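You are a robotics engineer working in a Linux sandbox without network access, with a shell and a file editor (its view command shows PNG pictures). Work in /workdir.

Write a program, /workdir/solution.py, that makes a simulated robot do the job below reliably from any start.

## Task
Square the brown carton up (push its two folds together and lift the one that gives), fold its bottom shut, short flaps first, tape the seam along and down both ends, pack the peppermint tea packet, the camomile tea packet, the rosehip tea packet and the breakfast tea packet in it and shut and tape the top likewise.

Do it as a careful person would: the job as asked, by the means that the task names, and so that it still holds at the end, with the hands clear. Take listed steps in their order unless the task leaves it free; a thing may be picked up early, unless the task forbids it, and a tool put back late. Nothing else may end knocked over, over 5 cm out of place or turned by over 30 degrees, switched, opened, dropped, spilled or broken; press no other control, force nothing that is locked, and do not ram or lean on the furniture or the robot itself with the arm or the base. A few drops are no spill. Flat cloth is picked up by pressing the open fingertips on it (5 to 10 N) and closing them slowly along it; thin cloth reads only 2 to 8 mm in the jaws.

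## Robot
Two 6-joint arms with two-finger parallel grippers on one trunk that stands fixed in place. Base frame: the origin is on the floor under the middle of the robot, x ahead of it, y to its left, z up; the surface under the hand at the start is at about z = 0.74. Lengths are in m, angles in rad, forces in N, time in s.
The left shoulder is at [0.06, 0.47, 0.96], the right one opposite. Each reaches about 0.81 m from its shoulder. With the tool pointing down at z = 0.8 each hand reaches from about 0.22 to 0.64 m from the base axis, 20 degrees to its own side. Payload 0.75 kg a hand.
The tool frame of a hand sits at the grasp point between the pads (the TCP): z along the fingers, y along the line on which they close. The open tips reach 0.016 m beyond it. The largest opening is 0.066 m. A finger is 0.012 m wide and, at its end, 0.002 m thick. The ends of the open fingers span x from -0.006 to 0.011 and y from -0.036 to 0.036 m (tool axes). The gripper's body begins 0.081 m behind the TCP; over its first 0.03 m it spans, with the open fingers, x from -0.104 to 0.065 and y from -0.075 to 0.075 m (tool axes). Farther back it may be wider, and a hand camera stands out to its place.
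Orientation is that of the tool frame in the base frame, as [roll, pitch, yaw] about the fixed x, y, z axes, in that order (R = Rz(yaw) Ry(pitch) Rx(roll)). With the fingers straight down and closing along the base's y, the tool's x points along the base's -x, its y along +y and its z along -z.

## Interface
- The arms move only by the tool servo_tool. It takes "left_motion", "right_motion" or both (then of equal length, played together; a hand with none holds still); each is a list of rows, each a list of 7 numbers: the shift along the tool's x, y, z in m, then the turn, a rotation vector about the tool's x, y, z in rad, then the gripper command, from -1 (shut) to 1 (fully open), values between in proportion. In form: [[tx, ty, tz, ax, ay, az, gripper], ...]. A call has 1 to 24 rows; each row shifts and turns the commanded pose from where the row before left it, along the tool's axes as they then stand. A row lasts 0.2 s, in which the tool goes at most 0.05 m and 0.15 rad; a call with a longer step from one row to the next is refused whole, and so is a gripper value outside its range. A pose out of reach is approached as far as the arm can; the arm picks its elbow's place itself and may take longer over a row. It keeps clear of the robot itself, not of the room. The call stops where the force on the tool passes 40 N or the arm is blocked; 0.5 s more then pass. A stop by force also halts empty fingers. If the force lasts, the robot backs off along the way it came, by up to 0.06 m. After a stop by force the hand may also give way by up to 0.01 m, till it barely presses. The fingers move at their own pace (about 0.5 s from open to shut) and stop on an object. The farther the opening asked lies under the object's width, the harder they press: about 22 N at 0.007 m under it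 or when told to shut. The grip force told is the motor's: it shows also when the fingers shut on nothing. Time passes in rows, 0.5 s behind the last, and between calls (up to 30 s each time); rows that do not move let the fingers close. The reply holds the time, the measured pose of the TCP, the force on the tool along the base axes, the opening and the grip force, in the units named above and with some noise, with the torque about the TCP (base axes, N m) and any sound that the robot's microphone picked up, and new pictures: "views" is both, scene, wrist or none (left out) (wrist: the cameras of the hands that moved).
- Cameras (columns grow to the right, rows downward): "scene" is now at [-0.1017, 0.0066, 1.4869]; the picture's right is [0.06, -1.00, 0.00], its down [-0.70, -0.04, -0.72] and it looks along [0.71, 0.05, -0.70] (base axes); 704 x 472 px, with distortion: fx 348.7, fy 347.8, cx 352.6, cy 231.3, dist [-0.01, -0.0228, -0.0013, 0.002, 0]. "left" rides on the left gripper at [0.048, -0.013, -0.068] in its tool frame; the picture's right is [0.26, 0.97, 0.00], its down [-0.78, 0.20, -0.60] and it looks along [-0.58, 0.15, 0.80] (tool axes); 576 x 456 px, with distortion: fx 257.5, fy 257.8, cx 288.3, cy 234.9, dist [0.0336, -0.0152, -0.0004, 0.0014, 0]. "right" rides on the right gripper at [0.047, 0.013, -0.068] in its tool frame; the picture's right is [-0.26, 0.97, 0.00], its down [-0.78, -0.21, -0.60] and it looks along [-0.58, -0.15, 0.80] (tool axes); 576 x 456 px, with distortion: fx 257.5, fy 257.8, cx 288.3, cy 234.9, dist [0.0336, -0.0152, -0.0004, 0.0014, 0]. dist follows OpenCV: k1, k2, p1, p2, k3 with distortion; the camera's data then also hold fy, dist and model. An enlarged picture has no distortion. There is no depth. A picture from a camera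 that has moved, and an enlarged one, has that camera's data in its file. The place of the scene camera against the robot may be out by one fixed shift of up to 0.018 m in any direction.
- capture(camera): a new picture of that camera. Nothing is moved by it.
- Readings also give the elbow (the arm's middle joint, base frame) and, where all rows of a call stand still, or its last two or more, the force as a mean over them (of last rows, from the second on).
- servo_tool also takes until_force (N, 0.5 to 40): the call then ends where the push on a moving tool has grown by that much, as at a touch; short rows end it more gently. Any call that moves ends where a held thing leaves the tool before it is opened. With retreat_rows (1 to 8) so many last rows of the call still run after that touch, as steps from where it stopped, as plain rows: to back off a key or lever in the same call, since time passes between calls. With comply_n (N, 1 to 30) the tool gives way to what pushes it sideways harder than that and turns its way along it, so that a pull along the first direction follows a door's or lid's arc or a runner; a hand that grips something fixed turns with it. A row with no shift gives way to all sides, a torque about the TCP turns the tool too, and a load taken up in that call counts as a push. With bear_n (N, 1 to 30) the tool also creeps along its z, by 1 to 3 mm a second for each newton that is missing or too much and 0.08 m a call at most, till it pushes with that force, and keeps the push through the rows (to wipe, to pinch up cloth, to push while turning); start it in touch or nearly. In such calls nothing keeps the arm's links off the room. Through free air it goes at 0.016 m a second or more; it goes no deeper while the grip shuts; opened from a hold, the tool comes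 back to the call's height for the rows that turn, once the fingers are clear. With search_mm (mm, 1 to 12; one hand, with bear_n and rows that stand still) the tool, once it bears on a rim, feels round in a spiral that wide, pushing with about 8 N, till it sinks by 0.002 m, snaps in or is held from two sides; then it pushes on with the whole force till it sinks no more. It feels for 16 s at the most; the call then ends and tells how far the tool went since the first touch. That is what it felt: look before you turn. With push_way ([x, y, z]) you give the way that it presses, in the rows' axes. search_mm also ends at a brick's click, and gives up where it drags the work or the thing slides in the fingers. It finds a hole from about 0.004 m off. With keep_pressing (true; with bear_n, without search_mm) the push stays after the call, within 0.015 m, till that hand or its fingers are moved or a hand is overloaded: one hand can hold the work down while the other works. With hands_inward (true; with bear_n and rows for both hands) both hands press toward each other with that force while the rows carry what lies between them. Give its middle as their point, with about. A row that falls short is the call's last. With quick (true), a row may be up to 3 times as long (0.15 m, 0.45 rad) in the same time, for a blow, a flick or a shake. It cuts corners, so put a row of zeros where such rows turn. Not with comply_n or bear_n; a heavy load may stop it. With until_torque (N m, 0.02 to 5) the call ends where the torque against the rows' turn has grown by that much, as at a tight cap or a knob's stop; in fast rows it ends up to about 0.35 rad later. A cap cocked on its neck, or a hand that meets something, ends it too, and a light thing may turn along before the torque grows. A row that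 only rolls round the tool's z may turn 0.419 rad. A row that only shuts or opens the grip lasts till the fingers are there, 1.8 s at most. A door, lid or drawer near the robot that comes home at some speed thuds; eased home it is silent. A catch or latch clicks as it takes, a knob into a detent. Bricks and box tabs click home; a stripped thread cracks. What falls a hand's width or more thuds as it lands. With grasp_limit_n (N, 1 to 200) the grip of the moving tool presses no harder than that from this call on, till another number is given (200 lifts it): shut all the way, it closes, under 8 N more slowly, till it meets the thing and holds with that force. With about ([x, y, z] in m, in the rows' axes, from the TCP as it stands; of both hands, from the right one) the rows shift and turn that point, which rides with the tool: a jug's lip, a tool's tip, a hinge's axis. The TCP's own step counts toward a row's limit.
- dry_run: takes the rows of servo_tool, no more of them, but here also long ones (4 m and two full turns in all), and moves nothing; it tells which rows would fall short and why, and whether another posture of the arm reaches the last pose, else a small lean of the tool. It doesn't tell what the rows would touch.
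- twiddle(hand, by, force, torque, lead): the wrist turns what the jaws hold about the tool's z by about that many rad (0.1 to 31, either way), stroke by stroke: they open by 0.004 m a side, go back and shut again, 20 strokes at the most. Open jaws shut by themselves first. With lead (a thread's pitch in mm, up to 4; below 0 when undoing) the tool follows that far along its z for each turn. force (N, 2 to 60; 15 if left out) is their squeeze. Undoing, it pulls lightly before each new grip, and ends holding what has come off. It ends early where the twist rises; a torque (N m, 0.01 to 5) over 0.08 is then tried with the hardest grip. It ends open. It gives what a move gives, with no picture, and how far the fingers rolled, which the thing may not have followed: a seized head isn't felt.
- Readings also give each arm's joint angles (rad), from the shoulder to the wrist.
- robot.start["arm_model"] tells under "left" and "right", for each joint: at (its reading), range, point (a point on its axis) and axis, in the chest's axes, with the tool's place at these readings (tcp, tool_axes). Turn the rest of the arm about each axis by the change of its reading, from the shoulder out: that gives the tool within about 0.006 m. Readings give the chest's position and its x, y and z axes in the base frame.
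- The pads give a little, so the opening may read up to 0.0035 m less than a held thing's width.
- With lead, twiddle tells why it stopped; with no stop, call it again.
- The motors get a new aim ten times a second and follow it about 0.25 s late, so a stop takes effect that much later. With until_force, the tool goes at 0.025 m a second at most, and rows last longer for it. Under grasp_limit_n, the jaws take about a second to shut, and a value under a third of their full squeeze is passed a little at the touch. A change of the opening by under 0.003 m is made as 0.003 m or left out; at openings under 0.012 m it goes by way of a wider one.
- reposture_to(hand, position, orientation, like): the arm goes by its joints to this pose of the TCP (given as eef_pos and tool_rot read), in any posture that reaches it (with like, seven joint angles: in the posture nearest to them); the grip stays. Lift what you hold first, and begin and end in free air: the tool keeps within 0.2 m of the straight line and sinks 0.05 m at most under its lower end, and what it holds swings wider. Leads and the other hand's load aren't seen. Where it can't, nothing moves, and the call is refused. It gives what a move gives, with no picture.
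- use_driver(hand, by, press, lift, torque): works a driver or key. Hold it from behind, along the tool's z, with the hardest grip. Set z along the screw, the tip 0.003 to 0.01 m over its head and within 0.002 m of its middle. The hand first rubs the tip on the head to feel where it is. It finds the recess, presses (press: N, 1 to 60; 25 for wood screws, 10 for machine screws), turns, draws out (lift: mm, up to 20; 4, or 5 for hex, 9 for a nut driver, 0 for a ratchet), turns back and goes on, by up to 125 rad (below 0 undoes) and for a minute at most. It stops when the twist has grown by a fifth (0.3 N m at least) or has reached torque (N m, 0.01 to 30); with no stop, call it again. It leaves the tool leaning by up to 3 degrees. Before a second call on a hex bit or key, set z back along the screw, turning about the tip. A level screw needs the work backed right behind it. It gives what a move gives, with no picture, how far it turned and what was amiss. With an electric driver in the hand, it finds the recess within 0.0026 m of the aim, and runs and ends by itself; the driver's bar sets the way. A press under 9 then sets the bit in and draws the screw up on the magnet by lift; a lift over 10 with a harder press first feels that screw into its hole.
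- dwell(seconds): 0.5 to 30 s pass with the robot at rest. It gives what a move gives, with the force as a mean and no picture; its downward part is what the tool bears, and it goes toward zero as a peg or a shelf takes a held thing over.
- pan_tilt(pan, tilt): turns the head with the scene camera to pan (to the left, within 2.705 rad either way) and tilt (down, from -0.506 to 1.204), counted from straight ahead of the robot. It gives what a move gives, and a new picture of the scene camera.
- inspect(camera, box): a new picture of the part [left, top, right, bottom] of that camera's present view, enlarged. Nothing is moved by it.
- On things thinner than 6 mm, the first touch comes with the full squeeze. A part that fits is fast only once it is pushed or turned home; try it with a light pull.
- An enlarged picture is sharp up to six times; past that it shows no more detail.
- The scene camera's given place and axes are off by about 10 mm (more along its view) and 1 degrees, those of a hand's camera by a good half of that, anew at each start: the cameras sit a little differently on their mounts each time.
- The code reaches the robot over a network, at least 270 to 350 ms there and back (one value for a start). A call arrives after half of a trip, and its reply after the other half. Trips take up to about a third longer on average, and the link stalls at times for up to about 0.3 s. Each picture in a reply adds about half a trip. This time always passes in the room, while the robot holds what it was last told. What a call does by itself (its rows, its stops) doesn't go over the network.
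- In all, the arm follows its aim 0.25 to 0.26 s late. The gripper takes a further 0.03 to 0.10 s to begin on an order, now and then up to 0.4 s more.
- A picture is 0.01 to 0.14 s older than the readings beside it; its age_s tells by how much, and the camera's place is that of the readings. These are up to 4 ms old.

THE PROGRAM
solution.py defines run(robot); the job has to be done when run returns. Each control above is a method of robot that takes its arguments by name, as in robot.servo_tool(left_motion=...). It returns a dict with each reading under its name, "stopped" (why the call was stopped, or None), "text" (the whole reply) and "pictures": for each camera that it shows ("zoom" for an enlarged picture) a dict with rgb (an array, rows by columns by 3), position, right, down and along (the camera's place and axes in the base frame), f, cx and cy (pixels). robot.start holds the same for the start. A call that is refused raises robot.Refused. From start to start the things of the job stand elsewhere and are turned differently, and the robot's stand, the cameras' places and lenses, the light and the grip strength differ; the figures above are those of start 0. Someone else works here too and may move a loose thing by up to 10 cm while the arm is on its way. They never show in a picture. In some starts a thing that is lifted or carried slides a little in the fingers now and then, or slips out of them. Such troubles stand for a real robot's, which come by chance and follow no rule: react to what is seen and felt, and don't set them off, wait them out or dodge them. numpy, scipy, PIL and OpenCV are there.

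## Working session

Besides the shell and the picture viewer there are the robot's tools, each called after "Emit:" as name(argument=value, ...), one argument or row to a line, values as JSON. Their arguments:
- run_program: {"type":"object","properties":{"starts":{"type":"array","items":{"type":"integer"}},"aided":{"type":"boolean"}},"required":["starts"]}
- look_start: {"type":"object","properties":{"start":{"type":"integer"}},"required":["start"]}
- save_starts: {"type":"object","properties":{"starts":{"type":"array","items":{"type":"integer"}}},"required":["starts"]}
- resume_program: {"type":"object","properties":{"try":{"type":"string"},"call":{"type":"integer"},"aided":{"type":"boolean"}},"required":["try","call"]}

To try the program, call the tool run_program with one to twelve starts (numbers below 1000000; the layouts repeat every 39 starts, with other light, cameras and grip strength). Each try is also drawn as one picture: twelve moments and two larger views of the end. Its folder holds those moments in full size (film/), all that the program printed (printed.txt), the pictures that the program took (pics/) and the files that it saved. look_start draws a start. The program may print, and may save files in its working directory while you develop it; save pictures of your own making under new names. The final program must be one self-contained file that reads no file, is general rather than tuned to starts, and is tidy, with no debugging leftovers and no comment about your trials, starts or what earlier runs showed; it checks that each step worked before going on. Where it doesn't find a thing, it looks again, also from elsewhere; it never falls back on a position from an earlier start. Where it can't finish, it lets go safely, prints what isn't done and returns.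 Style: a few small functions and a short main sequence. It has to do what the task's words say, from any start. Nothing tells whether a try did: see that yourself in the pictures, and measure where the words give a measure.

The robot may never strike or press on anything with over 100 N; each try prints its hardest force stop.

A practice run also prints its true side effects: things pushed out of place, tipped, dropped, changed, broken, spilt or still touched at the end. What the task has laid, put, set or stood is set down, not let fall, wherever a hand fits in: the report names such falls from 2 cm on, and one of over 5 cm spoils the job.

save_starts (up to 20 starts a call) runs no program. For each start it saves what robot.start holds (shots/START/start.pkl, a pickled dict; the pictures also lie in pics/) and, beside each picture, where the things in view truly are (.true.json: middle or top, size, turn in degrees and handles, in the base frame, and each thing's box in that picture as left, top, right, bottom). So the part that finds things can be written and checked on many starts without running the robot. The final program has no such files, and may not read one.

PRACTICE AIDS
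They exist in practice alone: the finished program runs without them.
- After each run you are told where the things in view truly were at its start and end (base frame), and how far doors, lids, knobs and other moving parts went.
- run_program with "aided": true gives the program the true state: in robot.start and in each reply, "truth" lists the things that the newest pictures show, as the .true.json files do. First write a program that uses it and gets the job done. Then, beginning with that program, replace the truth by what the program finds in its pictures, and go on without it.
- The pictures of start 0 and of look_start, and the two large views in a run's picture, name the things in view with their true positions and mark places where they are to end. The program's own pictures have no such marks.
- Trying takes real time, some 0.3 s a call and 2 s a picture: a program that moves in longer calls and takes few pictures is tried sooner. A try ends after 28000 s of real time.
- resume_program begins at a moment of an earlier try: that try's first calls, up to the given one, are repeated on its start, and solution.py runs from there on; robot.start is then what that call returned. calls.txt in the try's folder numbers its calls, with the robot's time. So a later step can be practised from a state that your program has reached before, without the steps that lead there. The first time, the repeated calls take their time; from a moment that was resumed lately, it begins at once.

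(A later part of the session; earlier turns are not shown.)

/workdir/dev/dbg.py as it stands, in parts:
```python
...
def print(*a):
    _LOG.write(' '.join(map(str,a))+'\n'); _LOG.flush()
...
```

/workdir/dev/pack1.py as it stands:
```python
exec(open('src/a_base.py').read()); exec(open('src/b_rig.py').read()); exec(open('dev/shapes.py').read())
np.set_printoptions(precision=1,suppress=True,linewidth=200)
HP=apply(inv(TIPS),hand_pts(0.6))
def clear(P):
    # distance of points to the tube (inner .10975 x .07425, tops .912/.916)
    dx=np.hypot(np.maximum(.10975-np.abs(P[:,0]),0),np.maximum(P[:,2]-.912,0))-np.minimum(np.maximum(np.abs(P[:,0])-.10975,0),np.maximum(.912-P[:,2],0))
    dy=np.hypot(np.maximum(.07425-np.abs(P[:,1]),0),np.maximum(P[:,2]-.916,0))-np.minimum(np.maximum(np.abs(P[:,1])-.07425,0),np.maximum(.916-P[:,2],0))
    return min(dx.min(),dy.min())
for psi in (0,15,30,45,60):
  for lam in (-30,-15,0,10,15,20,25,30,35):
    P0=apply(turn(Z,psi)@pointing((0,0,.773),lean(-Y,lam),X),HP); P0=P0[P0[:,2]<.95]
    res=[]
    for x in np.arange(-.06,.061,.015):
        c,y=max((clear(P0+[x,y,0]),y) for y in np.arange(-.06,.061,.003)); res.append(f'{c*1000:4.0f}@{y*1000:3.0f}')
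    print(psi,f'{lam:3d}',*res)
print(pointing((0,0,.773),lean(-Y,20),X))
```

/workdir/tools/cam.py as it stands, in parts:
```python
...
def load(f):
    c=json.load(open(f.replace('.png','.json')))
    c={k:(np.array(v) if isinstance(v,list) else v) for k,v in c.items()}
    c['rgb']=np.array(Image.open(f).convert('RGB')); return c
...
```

```bash
cd /workdir
cat tools/cam.py; ls shots/0 shots/0/pics; python3 - <<'EOF'
import json
t=json.load(open('/workdir/shots/0/pics/000_scene.true.json'))
for x in (t if isinstance(t,list) else t['things']):
    if not x['name'].startswith('brown carton '): print(x)
EOF
```

```text
import json,numpy as np,cv2
from PIL import Image
def load(f):
    c=json.load(open(f.replace('.png','.json')))
    c={k:(np.array(v) if isinstance(v,list) else v) for k,v in c.items()}
    c['rgb']=np.array(Image.open(f).convert('RGB')); return c
def proj(c,P):
    d=np.array(P)-c['position']; x=(d@c['right'])/(d@c['along']); y=(d@c['down'])/(d@c['along'])
    if 'dist' in c:
        k1,k2,p1,p2,k3=c['dist']; r2=x*x+y*y; k=1+k1*r2+k2*r2*r2
        x,y=x*k+2*p1*x*y+p2*(r2+2*x*x),y*k+p1*(r2+2*y*y)+2*p2*x*y
    return np.stack([c['cx']+c['f']*x,c['cy']+c.get('fy',c['f'])*y],-1)
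def rect(c,o,yaw,z,xr,yr,res):
    a=np.radians(yaw); ex=np.array([np.cos(a),np.sin(a),0]); ey=np.array([-np.sin(a),np.cos(a),0])
    xs=np.arange(xr[0],xr[1],res); ys=np.arange(yr[1],yr[0],-res)
    P=np.array([o[0],o[1],z])+xs[None,:,None]*ex+ys[:,None,None]*ey
    uv=proj(c,P).astype(np.float32); im=cv2.remap(c['rgb'],uv[...,0],uv[...,1],cv2.INTER_CUBIC)
    for x in np.arange(np.ceil(xr[0]*50)/50,xr[1],0.02):
        i=int((x-xr[0])/res); im[::3,min(i,im.shape[1]-1)]=(0,255,255); cv2.putText(im,f'{x*1000:.0f}',(i+1,10),0,0.35,(255,255,0))
    for y in np.arange(np.ceil(yr[0]*50)/50,yr[1],0.02):
        i=int((yr[1]-y)/res); im[min(i,im.shape[0]-1),::3]=(0,255,255); cv2.putText(im,f'{y*1000:.0f}',(1,i-1),0,0.35,(255,255,0))
    return im
shots/0:
pics
start.pkl

shots/0/pics:
000_left.json
000_left.png
000_left.true.json
000_right.json
000_right.png
000_right.true.json
000_scene.json
000_scene.png
000_scene.true.json
{'name': 'brown carton', 'centre': [0.467, -0.092, 0.742], 'size': [0.22, 0.096, 0.004], 'yaw': -96.0, 'tilt': 0, 'foot_top_z': [0.74, 0.743]}
{'name': 'peppermint tea packet', 'centre': [0.298, 0.058, 0.759], 'size': [0.084, 0.048, 0.038], 'yaw': 175.0, 'tilt': 0, 'foot_top_z': [0.74, 0.778], 'box': [321, 310, 349, 354]}
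{'name': 'camomile tea packet', 'centre': [0.345, 0.256, 0.759], 'size': [0.084, 0.048, 0.038], 'yaw': -179.0, 'tilt': 0, 'foot_top_z': [0.74, 0.778], 'box': [241, 289, 272, 328]}
{'name': 'rosehip tea packet', 'centre': [0.473, 0.135, 0.759], 'size': [0.084, 0.048, 0.038], 'yaw': 41.0, 'tilt': 0, 'foot_top_z': [0.74, 0.778], 'box': [298, 252, 331, 289]}
{'name': 'breakfast tea packet', 'centre': [0.472, 0.24, 0.759], 'size': [0.084, 0.048, 0.038], 'yaw': -158.0, 'tilt': 0, 'foot_top_z': [0.74, 0.778], 'box': [263, 251, 287, 286]}
```

```bash
cd /workdir && ls . dev src tools && cat src/a_base.py
```

```text
.:
__pycache__
dev
pics
runs
shots
solution.py
src
start0
tools

dev:
ba.py
ba2.py
calib_study.py
chk.py
dbg.py
e1.py
e2.py
e3.py
e4.py
e5.py
e6.py
e7.py
e8.py
e9.py
f1.py
f2.py
f3.py
f4.py
f5.py
f6.py
f7.py
fr.py
fr2.py
fr3.py
g1.py
g2.py
gshape.py
h1.py
h2.py
h3.py
h4.py
h5.py
h6.py
hlib.py
kin.py
lib0.py
loc16.pkl
loc28.pkl
loc5.pkl
pack1.py
scan1.py
scan2.py
scan3.py
shapes.py
tape_ok.py

src:
a_base.py
b_rig.py

tools:
b.sh
cam.py
l.sh
last.sh
mk.sh
mock.py
mont.py
p.sh
q.sh
"""Squares up a flat carton, shuts and tapes its bottom, packs four tea packets, shuts and tapes its top."""
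from collections import namedtuple

import cv2
import numpy as np
from scipy.optimize import least_squares
from scipy.spatial.transform import Rotation

X, Y, Z = np.eye(3)
TABLE = 0.74


class Trouble(Exception):
    """A step did not work."""


# ---------------------------------------------------------------- poses (4 x 4 matrices)

def unit(v):
    return np.asarray(v, float) / np.linalg.norm(v)


def pose(place=(0, 0, 0), axes=np.eye(3)):
    T = np.eye(4)
    T[:3, :3], T[:3, 3] = axes, place
    return T


def shift(x=0.0, y=0.0, z=0.0):
    return pose((x, y, z))


def turn(axis, degrees):
    return pose(axes=Rotation.from_rotvec(unit(axis) * np.radians(degrees)).as_matrix())


def from_six(v):
    return pose(v[:3], Rotation.from_rotvec(v[3:6]).as_matrix())


def to_six(T):
    return np.r_[T[:3, 3], Rotation.from_matrix(T[:3, :3]).as_rotvec()]


def inv(T):
    return pose(-T[:3, :3].T @ T[:3, 3], T[:3, :3].T)


def apply(T, points):
    return np.asarray(points) @ T[:3, :3].T + T[:3, 3]


def between(A, B, part):
    return A @ from_six(to_six(inv(A) @ B) * part)


def pointing(place, along, closing):
    """Hand pose with the fingers along one direction, closing as nearly as they can along another."""
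    z = unit(along)
    y = unit(closing - z * (z @ closing))
    return pose(place, np.c_[np.cross(y, z), y, z])


def lean(toward, degrees):
    """The downward direction, tilted toward a level one."""
    return unit(toward) * np.sin(np.radians(degrees)) - Z * np.cos(np.radians(degrees))


def heading(degrees):
    return turn(Z, degrees)[:3, 0]


def yaw_of(T):
    return np.degrees(np.arctan2(T[1, 0], T[0, 0]))


# ---------------------------------------------------------------- arms

LINKS = np.array([[0, 0, 0], [0.0596, 0, 0.3], [0, 0, 0.2], [0, 0, 0.1], [0, 0, 0.1048], [0, 0, 0.095]])
MASSES = np.array([0, 0.8, 0.5, 0.4, 0.55, 0.2])
LOWEST = np.array([-3.054, -1.815, 0.035, -3.054, -1.833, -3.054])
HIGHEST = np.array([3.054, 1.222, 3.107, 3.054, 2.199, 3.054])
STIFFNESS = np.array([85, 280, 250, 48, 72, 10.0])        # N m per rad
SAG = np.radians([0, 0.148, 0.15, 1.2, 0.45, 0])          # rad per N m of the arm's own weight
FRICTION = np.radians([0.25, 0.5, 0.43, 0.15, 0.1, 0.38])  # rad by which a joint trails its command
TIPS = shift(z=0.016)
SHUT, OPEN = -1.0, 1.0

# A goal of the arm's working frame, with the gripper command and the force to be put on the world there.
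Goal = namedtuple("Goal", "pose grip push", defaults=(None, (0, 0, 0)))


def spin(axis, angle):
    c, s = np.cos(angle), np.sin(angle)
    return np.array([[c, 0, s], [0, 1, 0], [-s, 0, c]] if axis == 1 else [[c, -s, 0], [s, c, 0], [0, 0, 1]])


class Arm:
    """Kinematics of one arm, the errors of its joint readings, and what it was last told."""

    def __init__(self, name, side):
        self.name, self.side = name, side
        self.shoulder = np.array([0.06, 0.47 * side, 0.96])
        self.offsets = np.zeros(6)      # true joint angles less the readings
        self.mount = None               # the camera in the tool frame
        self.frame = TIPS               # the working frame in the tool frame
        self.load = (0.0, np.zeros(3))  # weight held, and its middle in the working frame
        self.joints = self.aim = None
        self.grip, self.push, self.drift, self.trim = OPEN, np.zeros(3), np.zeros(6), np.zeros(6)

    def chain(self, q):
        place, axes, points, hinges = self.shoulder, np.eye(3), [], []
        for axis, angle, link in zip((2, 1, 1, 2, 1, 2), q, LINKS):
            sign = 1 if axis == 1 else -self.side
            points.append(place)
            hinges.append(sign * axes[:, axis])
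            axes = axes @ spin(axis, sign * angle)
            place = place + axes @ link
        return pose(place, axes), np.array(points), np.array(hinges)

    def tool(self, q):
        return self.chain(q)[0]

    def postures(self, T):
        """The joint angles, within their limits, that put the working frame at T."""
        T = T @ inv(self.frame)
        wrist = T[:3, 3] - T[:3, 2] * LINKS[4:, 2].sum() - self.shoulder
        upper, crank, fore = np.linalg.norm(LINKS[1]), np.arctan2(*LINKS[1, ::2]), LINKS[2:4, 2].sum()
        cosine = (wrist @ wrist - upper ** 2 - fore ** 2) / (2 * upper * fore)
        if abs(cosine) > 0.985:
            return []
        bend, swing = np.arccos(cosine), np.arctan2(wrist[1], wrist[0])
        lift = np.arctan2(np.hypot(*wrist[:2]), wrist[2]) - np.arctan2(fore * np.sin(bend), upper + fore * cosine)
        M = (spin(2, swing) @ spin(1, lift + bend)).T @ T[:3, :3]
        found = [np.array([-self.side * swing, lift - crank, bend + crank,
                           -self.side * np.arctan2(f * M[1, 2], f * M[0, 2]), f * np.arccos(np.clip(M[2, 2], -1, 1)),
                           -self.side * np.arctan2(f * M[2, 1], -f * M[2, 0])]) for f in (1, -1)]
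        return [q for q in found if np.all(q - self.offsets > LOWEST + 0.04) and np.all(q - self.offsets < HIGHEST - 0.04)]

    def nearest(self, T, q):
        found = self.postures(T)
        if not found:
            raise Trouble(f"the {self.name} arm does not reach {T[:3, 3].round(3)}")
        return min(found, key=lambda other: np.abs(other - q).max())

    def command(self, q, push, drift):
        """The joint command under which the soft arm rests at q."""
        T, points, hinges = self.chain(q)
        work = T @ self.frame
        middles = (points + np.r_[points[1:], [T[:3, 3]]]) / 2
        own = [hinges[j] @ np.cross(MASSES[j:] @ (middles[j:] - points[j]), -9.81 * Z) for j in range(6)]
        moments = np.cross(work[:3, 3] - points, push) + np.cross(apply(work, self.load[1]) - points, self.load[0] * Z)
        return q - self.offsets + (moments * hinges).sum(1) / STIFFNESS - SAG * own + FRICTION * drift + self.trim

    @property
    def goal(self):
        return self.tool(self.joints) @ self.frame
```

```bash
cd /workdir && cat src/b_rig.py dev/dbg.py
```

```text
class Rig:
    """The robot, moved in true coordinates."""

    def __init__(self, robot):
        self.robot, self.reply = robot, robot.start
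        self.left, self.right = self.arms = Arm("left", 1), Arm("right", -1)
        for arm in self.arms:
            self.adopt(arm)

    def call(self, control, **arguments):
        try:
            reply = getattr(self.robot, control)(**arguments)
        except self.robot.Refused as refusal:
            raise Trouble(f"{control} was refused: {refusal}")
        if "left_eef_pos" in reply:
            self.reply = reply
        return reply

    def readings(self, arm):
        return np.delete(self.reply[arm.name + "_joint angles"], 2)

    def where(self, arm):
        return arm.tool(self.readings(arm) + arm.offsets) @ arm.frame

    def width(self, arm):
        return self.reply[arm.name + "_width"]

    def adopt(self, arm):
        """Go on from where the arm stands."""
        arm.joints, arm.aim = self.readings(arm) + arm.offsets, arm.tool(self.readings(arm))
        arm.push, arm.trim = np.zeros(3), np.zeros(6)

    def swing(self, arm, T, like=None):
        """Go to T by the joints, through free air."""
        q = arm.nearest(T, arm.joints if like is None else like)
        arm.drift, arm.push, arm.trim = np.sign(q - arm.joints), np.zeros(3), np.zeros(6)
        command = arm.command(q, arm.push, arm.drift)
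        aim = arm.tool(command)
        reply = self.call("reposture_to", hand=arm.name, position=aim[:3, 3].tolist(), like=np.insert(command, 2, 0).tolist(),
                          orientation=Rotation.from_matrix(aim[:3, :3]).as_euler("xyz").tolist())
        arm.joints, arm.aim = q, aim
        self.check(reply)

    def check(self, reply):
        if reply["stopped"]:
            for arm in self.arms:
                self.adopt(arm)
            raise Trouble(f"a move was stopped: {reply['stopped']}")

    def go(self, arm, *goals, **options):
        return self.move({arm: goals}, **options)

    def move(self, paths, speed=0.2, rate=0.65, rest=0, views="none"):
        """Lead the working frames in straight lines through their goals, the arms keeping step."""
        samples = sample_paths(paths, speed * 0.2, rate * 0.2)
        states = {arm: joint_path(arm, goals) for arm, goals in samples.items()}
        rows = {arm: [] for arm in paths}
        for k in range(len(next(iter(samples.values())))):
            aims = {}
            for arm in paths:
                _, arm.grip, arm.push = samples[arm][k]
                arm.joints, arm.drift = states[arm][k]
                aims[arm] = arm.tool(arm.command(arm.joints, arm.push, arm.drift))
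            count = max(steps_needed(arm.aim, aims[arm], 0.049, 0.147) for arm in paths)
            for arm in paths:
                stops = [between(arm.aim, aims[arm], i / count) for i in range(count + 1)]
                rows[arm] += [[*to_six(inv(A) @ B).tolist(), float(arm.grip)] for A, B in zip(stops, stops[1:])]
                arm.aim = aims[arm]
        for arm in paths:
            rows[arm] += [[0, 0, 0, 0, 0, 0, float(arm.grip)]] * rest
        total = len(rows[arm])
        for k in range(0, total, 24):
            reply = self.call("servo_tool", views=views if k + 24 >= total else "none",
                              **{arm.name + "_motion": rows[arm][k:k + 24] for arm in paths})
            self.check(reply)
        return reply

    def settle(self, *arms):
        """Take out what the arms, in free air, still miss of their goals."""
        for arm in arms:
            miss = arm.joints - self.readings(arm) - arm.offsets
            back = (miss * arm.drift < 0) & (np.abs(miss) > 0.002)
            arm.trim, arm.drift = arm.trim + miss, np.where(back, -arm.drift, arm.drift)
        self.move({arm: [Goal(arm.goal, push=arm.push)] for arm in arms})


def steps_needed(A, B, step, angle):
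    change = to_six(inv(A) @ B)
    return max(1, int(np.ceil(max(np.linalg.norm(change[:3]) / step, np.linalg.norm(change[3:]) / angle))))


def sample_paths(paths, step, angle):
    """Cut each arm's list of goals into equally many short steps."""
    last = {arm: Goal(arm.goal, arm.grip, arm.push) for arm in paths}
    samples = {arm: [] for arm in paths}
    for goals in zip(*paths.values()):
        goals = {arm: goal if isinstance(goal, Goal) else Goal(goal) for arm, goal in zip(paths, goals)}
        count = max(max(steps_needed(last[arm].pose @ inv(arm.frame), goal.pose @ inv(arm.frame), step, angle),
                        int(np.linalg.norm(np.subtract(goal.push, last[arm].push)) / 3)) for arm, goal in goals.items())
        for arm, goal in goals.items():
            A, grip, push = last[arm]
            samples[arm] += [Goal(between(A, goal.pose, part), grip if goal.grip is None else goal.grip,
                                  push + np.subtract(goal.push, push) * part) for part in np.arange(1, count + 1) / count]
            last[arm] = samples[arm][-1]
    return samples


def joint_path(arm, goals):
    """Joint angles along the goals, each with the way that the joints last moved."""
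    q, drift, states = arm.joints, arm.drift, []
    for goal in goals:
        new = arm.nearest(goal.pose, q)
        if np.abs(new - q).max() > 0.7:
            raise Trouble(f"the {arm.name} wrist would have to flip over at {goal.pose[:3, 3].round(3)}")
        q, drift = new, np.clip(drift + (new - q) / 0.001, -1, 1)
        states.append((q, drift))
    return states


def best_path(arm, choices):
    """Of several lists of poses, the one that the arm follows most easily, and the posture to begin it in."""
    rated = []
    for poses in choices:
        dense = [between(A, B, part) for A, B in zip(poses, poses[1:] + poses[-1:])
                 for part in np.linspace(0, 1, steps_needed(A, B, 0.04, 0.13), endpoint=False)]
        for first in arm.postures(poses[0]):
            path = [first]
            try:
                for T in dense:
                    path.append(arm.nearest(T, path[-1]))
            except Trouble:
                continue
            jump, path = np.abs(np.diff(path, axis=0)).max(), np.array(path)
            room = min((path - LOWEST).min(), (HIGHEST - path).min(), 0.3)
            if jump < 0.6:
                rated.append((room - jump - 0.1 * np.abs(path[:, 3]).max(), poses, first))
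    if not rated:
        raise Trouble(f"the {arm.name} arm finds no way to {choices[0][-1][:3, 3].round(3)}")
    return max(rated, key=lambda entry: entry[0])[1:]


# ---- development only
import pickle, os, time, builtins
_LOG=open('log.txt','a')
def print(*a):
    _LOG.write(' '.join(map(str,a))+'\n'); _LOG.flush()
np.set_printoptions(precision=3,suppress=True,linewidth=200)
A=lambda *a: np.array(a,float)
OFFS={28:([.05,.06,.13,-4.02,.9,.84],[2.14,.31,-.07,-3.04,-4.89,2.1])}
_Rig=Rig
class Rig(_Rig):
    def __init__(s,robot,resume=None):
        s.n=0; s.T={}; s.new={}; s.k={}; s.rec=[]
        _Rig.__init__(s,robot); s.note(robot.start)
        if resume:
            st=pickle.load(open(f'/workdir/runs/{resume[0]}/st{resume[1]}.pkl','rb')); s.n=resume[1]
            for arm,d in zip(s.arms,st['arms']): arm.__dict__.update(d)
            s.T={**st['T'],**s.T}
            for k,v in st['rig'].items(): setattr(s,k,v)
    def note(s,r):
        if r.get('truth'): s.new={t['name']:t for t in r['truth']}; s.T.update(s.new)
    def mark(s,tag=''):
        skip=('robot','reply','left','right','arms','n','T','new','rec')
        pickle.dump(dict(arms=[a.__dict__ for a in s.arms],T=s.T,rig={k:v for k,v in s.__dict__.items() if k not in skip}),open(f'st{s.n}.pkl','wb'))
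        pickle.dump(s.rec,open('rec.pkl','wb'))
        print(f'=== MARK {s.n} t={s.reply["t"]}',tag)
    def call(s,control,**k):
        r=_Rig.call(s,control,**k); s.n+=1; s.note(r)
        extra=[l for l in r['text'].split('\n') if l and not l.startswith(('t:','left_','right_','chest','head','left joints','right joints'))]
        if extra and control in('servo_tool','reposture_to'): print(f'   [{s.n}] >>',[e[:260] for e in extra])
        return r
    def move(s,paths,**k):
        r=_Rig.move(s,paths,**k)
        for a in paths: s.rec.append(dict(h=a.name,n=s.n,qc=a.command(a.joints,a.push,a.drift),q=s.readings(a),off=a.offsets,drift=a.drift,push=a.push,load=a.load,frame=a.frame,F=r[a.name+'_contact_force'],M=r[a.name+'_moment']))
        return r
    def show(s,tag,*arms):
        c=s.new.get('brown carton',{})
        out=[f'[{s.n}] {tag} box',c.get('centre'),c.get('yaw'),c.get('tilt'),' '.join(''.join(w[0] for w in n.split()[2:4])+f":{t['now']:.0f}" for n,t in sorted(s.new.items()) if 'now' in t)]
        for a in arms:
            W=s.where(a); G=a.goal
            out+=[f"| {a.name[0]} {(W[:3,3]*1000).round(0)} e={((W-G)[:3,3]*1000).round(1)} r={np.degrees(to_six(W@inv(G))[3:]).round(1)} F={s.reply[a.name+'_contact_force']} w={s.width(a)*1000:.1f}"]
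        print(*out)
    def zoom(s,P,half=0.22):
        c=s.k.get('scene')
        if c is None: c=s.k['scene']=dict(s.call('capture',camera='scene')['pictures']['scene'],rgb=None)
        d=np.array(P)-c['position']; z=d@c['along']; u=c['cx']+c['f']*(d@c['right'])/z; v=c['cy']+c['f']*(d@c['down'])/z
        k=half*c['f']/z; kv=k*472/704; u=np.clip(u,k,704-k); v=np.clip(v,kv,472-kv)
        return s.call('inspect',camera='scene',box=[int(u-k),int(v-kv),int(u+k),int(v+kv)])['pictures']['zoom']
def gun_true(g):
    t=g.T['red tape gun']; return pose(t['centre'])@turn(Z,t['yaw'])
ROLLER=shift(0.1415,-0.0505)
def gunpose(P,travel,tilt):
    d=heading(travel); return pose(P,np.c_[-Z,-d,np.cross(Z,d)])@turn(Z,tilt)
def gun_show(g,tag):
    t=g.new.get('red tape gun',{}); W=g.where(g.right)@inv(ROLLER)
    if t: print('   gun: centre in model frame',(apply(inv(W),t['centre'])*1000).round(1),'handle',(apply(inv(W),t['handles'][0])*1000-A(-93.5,-16.5,0)).round(1) if 'handles' in t else '',t['size'],{k:v for k,v in t.items() if k not in('name','centre','size','yaw','tilt','foot_top_z','handles')},[n for n in g.new if not n.startswith('brown') and 'packet' not in n])
    g.show(tag,g.right)
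TF=shift(.08,.2)@turn(Z,1.15)@shift(-.08,-.2)
def gun_true(g):
    t=g.T['red tape gun']; return TF@pose(t['centre'])@turn(Z,t['yaw'])
def part(g,n): return apply(TF,g.T[('brown carton '+n).strip()]['centre'])
def parts(g): print('   ',{n[13:]:(apply(TF,t['centre'])*1000).round().astype(int).tolist() for n,t in g.new.items() if n.startswith('brown') and 'centre' in t})
def gun_show(g,tag):
    t=g.new.get('red tape gun',{}); W=inv(TF)@g.where(g.right)@inv(ROLLER)
    if t: print('   gun: c',(apply(inv(W),t['centre'])*1000).round(1),'h',(apply(inv(W),t['handles'][0])*1000-A(-93.5,-16.5,0)).round(1) if 'handles' in t else '',t['size'],{k:v for k,v in t.items() if k not in('name','centre','size','yaw','tilt','foot_top_z','handles')},[n for n in g.new if not n.startswith('brown') and 'packet' not in n and n!='red tape gun'])
    g.show(tag,g.right)
def box_true(g,rim,guess):
    if MOCK: return shift(*guess[:2],rim)@turn(Z,guess[2])
    l,r=part(g,'left wall'),part(g,'right wall'); d=(l-r)*np.sign((l-r)@heading(guess[2]))
    return pose([*((l+r)/2)[:2],rim])@turn(Z,np.degrees(np.arctan2(d[1],d[0])))
def arc(Hg,d,a,r): return Hg+r*(Z*np.cos(np.radians(a))+d*np.sin(np.radians(a)))
MOCK=False
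def force(g,a):
    q=g.readings(a); qc=a.command(a.joints,a.push,a.drift); q0=a.command(q+a.offsets,np.zeros(3),a.drift)
    T,P,H=a.chain(q+a.offsets); J=np.cross(H,(T@a.frame)[:3,3]-P); w=1/(STIFFNESS*FRICTION)
    return np.linalg.lstsq(J*w[:,None],STIFFNESS*(qc-q0)*w,rcond=None)[0]
def fresh(robot):
    g=Rig(robot)
    for a,o in zip(g.arms,OFFS[28]): a.offsets=np.radians(o); g.adopt(a)
    g.k['scene']=dict(g.call('pan_tilt',pan=-0.12,tilt=0.85)['pictures']['scene'],rgb=None)
    return g
def expect(*a): pass
def choose(a,choices):
    ps=[[x.pose if isinstance(x,Goal) else x for x in c] for c in choices]; p,q=best_path(a,ps)
    i=[k for k,x in enumerate(ps) if x is p][0]; print('   choice',a.name,i,q); return choices[i],q
```

```bash
cd /workdir && cat dev/hlib.py dev/tape_ok.py; cat tools/b.sh tools/mock.py tools/l.sh tools/p.sh
```

```text
def hinge(B,yaw,along=0):
    """frame on a hinge: x inward, z up"""
    return B@turn(Z,yaw+180)@(shift(-.1115,along,0) if yaw%180==0 else shift(-.076,along,.004))
def on_edge(H,t,lam,skew,s,up=0,o=0.016):
    return H@shift(z=up)@turn(Y,t)@shift(z=0.076)@turn(Y,65-lam-t)@turn(Z,skew)@pointing((0,0,0),lean(X,65),s*Z)@shift(0,s*(0.002+0.466*o),o)
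def on_face(H,t,r,axes,up=0): return pose(apply(H@turn(Y,t),(-0.003,0,r))+Z*up,axes[:3,:3])
def edge_force(H,t,M): return (H@turn(Y,t))[:3,:3]@A(M/0.076*min(1,t/10),0,-min(7,M/0.076/np.tan(np.radians(max(t,1)))))
def edge_fold(H,ts,skew,s,M,drop=0.27):
    return [Goal(on_edge(H,0,70,skew,s,0.04)),Goal(on_edge(H,0,70,skew,s,0.01))]+[Goal(on_edge(H,t,70-drop*t,skew,s),push=edge_force(H,t,M)) for t in ts]
def transfer(g,S0,S1,rim=0.912):
    R=g.right; B=box_true(g,rim,S0)
    T=B@pointing([0,-0.076,-0.009],-Z,Y); E=shift(S1[0],S1[1],rim)@turn(Z,S1[2])@inv(B)@T
    p,q=choose(R,[[W@turn(Z,r) for W in (shift(z=0.11)@T,T,shift(z=0.015)@T,shift(z=0.015)@E,shift(z=0.002)@E,shift(z=0.11)@E)] for r in (0,180)])
    g.swing(R,p[0],q); g.go(R,Goal(p[0],-0.1),rest=1); g.go(R,p[1],speed=0.08); g.go(R,Goal(p[1],SHUT),rest=2); g.show('grip',R)
    g.go(R,*p[2:5],speed=0.08,rate=0.5); g.go(R,Goal(p[4],-0.2),rest=2); g.go(R,p[5],views='scene'); g.show('yawed',R)
def sane(g):
    for a in g.arms:
        if np.linalg.norm((g.where(a)-a.goal)[:3,3])>0.014: raise Trouble('hand off its goal')
    if not MOCK and abs(g.T['brown carton']['tilt']-90)>6: g.zoom(A(0.38,-0.06,0.9)); raise Trouble('box tilted')
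def guarded(f):
    def run(robot):
        try: f(robot)
        except Trouble as e:
            print('TROUBLE',e)
            if MOCK: raise
    return run
def gp(B,x,z,t): return B@turn(Z,180)@pose((x,0,z),np.c_[-Z,-X,Y])@turn(Z,t)
def sweep(g,a,T,like,**k):
    q=a.nearest(T,like); n=int(np.abs(q-a.joints).max()/0.1)+2
    g.go(a,*[a.tool(v)@a.frame for v in np.linspace(a.joints,q,n)[1:]],**k)
def mount(a):
    s=a.side; M=pose([0.0475,-0.013*s,-0.068],Rotation.from_matrix(np.c_[[0.26*s,0.97,0],[-0.78,0.205*s,-0.6],[-0.58,0.15*s,0.8]]).as_matrix()); return M
def eye(a,frm,at,rolls=(0,90,180,270)):
    z=unit(np.subtract(at,frm)); return [pointing(frm,z,-Z+0.01*X)@turn(Z,r)@turn(X,-12)@inv(mount(a))@a.frame for r in rolls]
def twisted(B,x,z,t,tw):
    P=inv(ROLLER)@shift(-.045,-.0165); return gp(B,x,z,t)@P@turn(Z,-tw)@inv(P)
@guarded
def run(robot):
    g=Rig(robot,('039_start28',98)); L,R=g.arms; B=g.k['B']; d=-B[:3,0]; N=apply(B,(-0.11,0,-0.0)); n=[d]
    def G(x,z,t,tw=0,f=0,down=0):
        T=twisted(B@shift(y=0.013),x,z,t,tw); c=gp(B,x,z,0)[:3,3]
        return Goal(pose(c)@turn(np.cross(-B[:3,1],n[0]),3)@pose(-c)@T,push=f*d-down*Z)
    def go(*goals,speed=0.03,views='none'):
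        g.go(R,*[G(*a) for a in goals],speed=speed,rate=0.4,views=views); gun_show(g,f'{goals[-1]} {(apply(inv(B),g.where(R)[:3,3])*1000).round()} {(B[:3,:3].T@force(g,R)).round(1)}')
    go((-.135,-.066,-8),(-.1253,-.066,-6),(-.1253,-.066,-3,5,4.5,0))
    for z in (-.047,-.028,-.009): go((-.1253,z,-3,5,4.5,-1))
    go((-.13,-.005,-3,2,0,0),(-.13,.024,0,1,0,0)); n[0]=-Z
    go((-.102,.024,5),(-.102,.012,5,0,0,6)); go((-.03,.012,10,0,1.5,7))
    s=np.sign(L.goal[2,1]); pin=B@pointing((-0.02,0.06,0),lean(-Y,50),s*Z)
    g.go(L,Goal(shift(z=0.02)@L.goal),speed=0.05); g.go(L,shift(z=0.02)@pin,speed=0.1); g.go(L,Goal(pin,push=-12*Z),speed=0.04); g.show('pin',L); g.mark()
    go((.103,.012,25,0,1.5,7),speed=0.04); go((.103,.02,30)); n[0]=-d
    go((.135,.02,58),(.135,-.012,58,-2)); go((.1253,-.012,57,-2),(.1253,-.012,55,-6,-4.5,1.5))
    for z in (-.028,-.047,-.066): go((.1253,z,55,-6,-4.5,2.5))
    go((.1253,-.06,33,-4,-2,0))
    g.go(R,gp(B,0.15,-0.03,35),gp(B,0.15,0.04,20),gp(B,0.0,0.06,0),speed=0.08); g.zoom(N,0.15); gun_show(g,'end'); g.mark()
#!/bin/bash
cd /workdir; cat src/a_base.py src/b_rig.py dev/dbg.py "$@" > solution.py && python3 tools/mock.py
import os,sys,builtins,traceback
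os.makedirs('/tmp/mock',exist_ok=True); os.chdir('/tmp/mock'); open('log.txt','w')
exec(compile(open('/workdir/solution.py').read(),'/workdir/solution.py','exec')); exec(open('/workdir/dev/shapes.py').read())
class Fake:
    class Refused(Exception): pass
    def __init__(s):
        s.t=0; s.start=s.rep()
    def rep(s):
        pic=dict(position=np.array([-.1,0,1.5]),along=unit([1,0,-1]),right=-Y,down=unit([-1,0,-1]),f=350,cx=350,cy=230,rgb=None)
        d=dict(t=round(s.t),text='',stopped=None,pictures=dict(scene=pic,zoom=pic,left=pic,right=pic))
        for h in('left','right'): d.update({h+'_joint angles':[.7,.2,0,1.5,0,1.4,.7],h+'_eef_pos':0,h+'_width':0.02,h+'_gripper_force':22,h+'_contact_force':[0,0,0],h+'_moment':[0,0,0]})
        return d
    def __getattr__(s,n):
        def f(**k):
            s.t+=1+0.2*len(k.get('left_motion',k.get('right_motion',[]))); return s.rep()
        return f
Rig.readings=lambda s,a:(np.array([.7,.2,1.5,0,1.4,.7]) if a.joints is None else a.joints-a.offsets)
_jp=joint_path; cur={}
def joint_path(a,goals):
    r=_jp(a,goals); cur[a]=[(q,g.grip) for (q,_),g in zip(r,goals)]; return r
def report(s,what):
    worst={}
    for k in range(max(map(len,cur.values()))):
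        P={a:arm_pts(a,*(cur[a][k] if a in cur else (a.joints,a.grip))) for a in s.arms}
        d={'arms':gap(*P.values())}
        for a in cur: d.update({a.name[0]+'_'+n:v for n,v in room(P[a]).items()})
        for n,v in d.items(): worst[n]=min(worst.get(n,9),v)
    bad={n:round(v*1000) for n,v in worst.items() if v<(0.05 if n=='arms' else 0.0 if 'table' in n else 0.015)}
    for a in cur:
        Q=np.array([q for q,_ in cur[a]])
        if what=='move' and len(Q)>1 and np.abs(np.diff(Q,axis=0)).max()>0.35: bad[a.name[0]+'_jump']=np.abs(np.diff(Q,axis=0)).max().round(2)
    if bad: builtins.print('line',[f.lineno for f in traceback.extract_stack() if f.filename.endswith('solution.py') and f.name not in('go','move','settle')],what,bad)
_mv=Rig.move
def mv(s,paths,**k):
    cur.clear(); r=_mv(s,paths,**k); report(s,'move'); return r
_sw=Rig.swing
def sw(s,a,*x,**k):
    q=a.joints; _sw(s,a,*x,**k); cur.clear(); cur[a]=[(v,a.grip) for v in np.linspace(q,a.joints,12)]; report(s,'swing')
Rig.move=mv; Rig.swing=sw; MOCK=True
try: run(Fake()); builtins.print('mock ok')
except Exception: builtins.print(''.join(l for l in traceback.format_exc().splitlines(True) if '^^' not in l)[-900:]); sys.exit(1)
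#!/bin/bash
W=${W:-420} N=${N:-80} /workdir/tools/last.sh ${1:-3} ${2:-0.7} $3 | sed 's/ r=\[[^]]*\]//g; s/ .t:-\?[01] / /g; s/ .t:-\?[01] / /g; s/ w=0.0//g; s/ [br]w:[0-9]*//g; s/  */ /g; s/\. / /g; s/\[ /[/g'
#!/bin/bash
# p.sh n cols scale : log + montage of the last n non-scene pictures
cd /workdir; tools/l.sh; d=$(ls -d runs/* | tail -1); python3 tools/mont.py ${2:-3} ${3:-0.6} $(ls $d/pics/*.png | grep -v scene | tail -$1)
```

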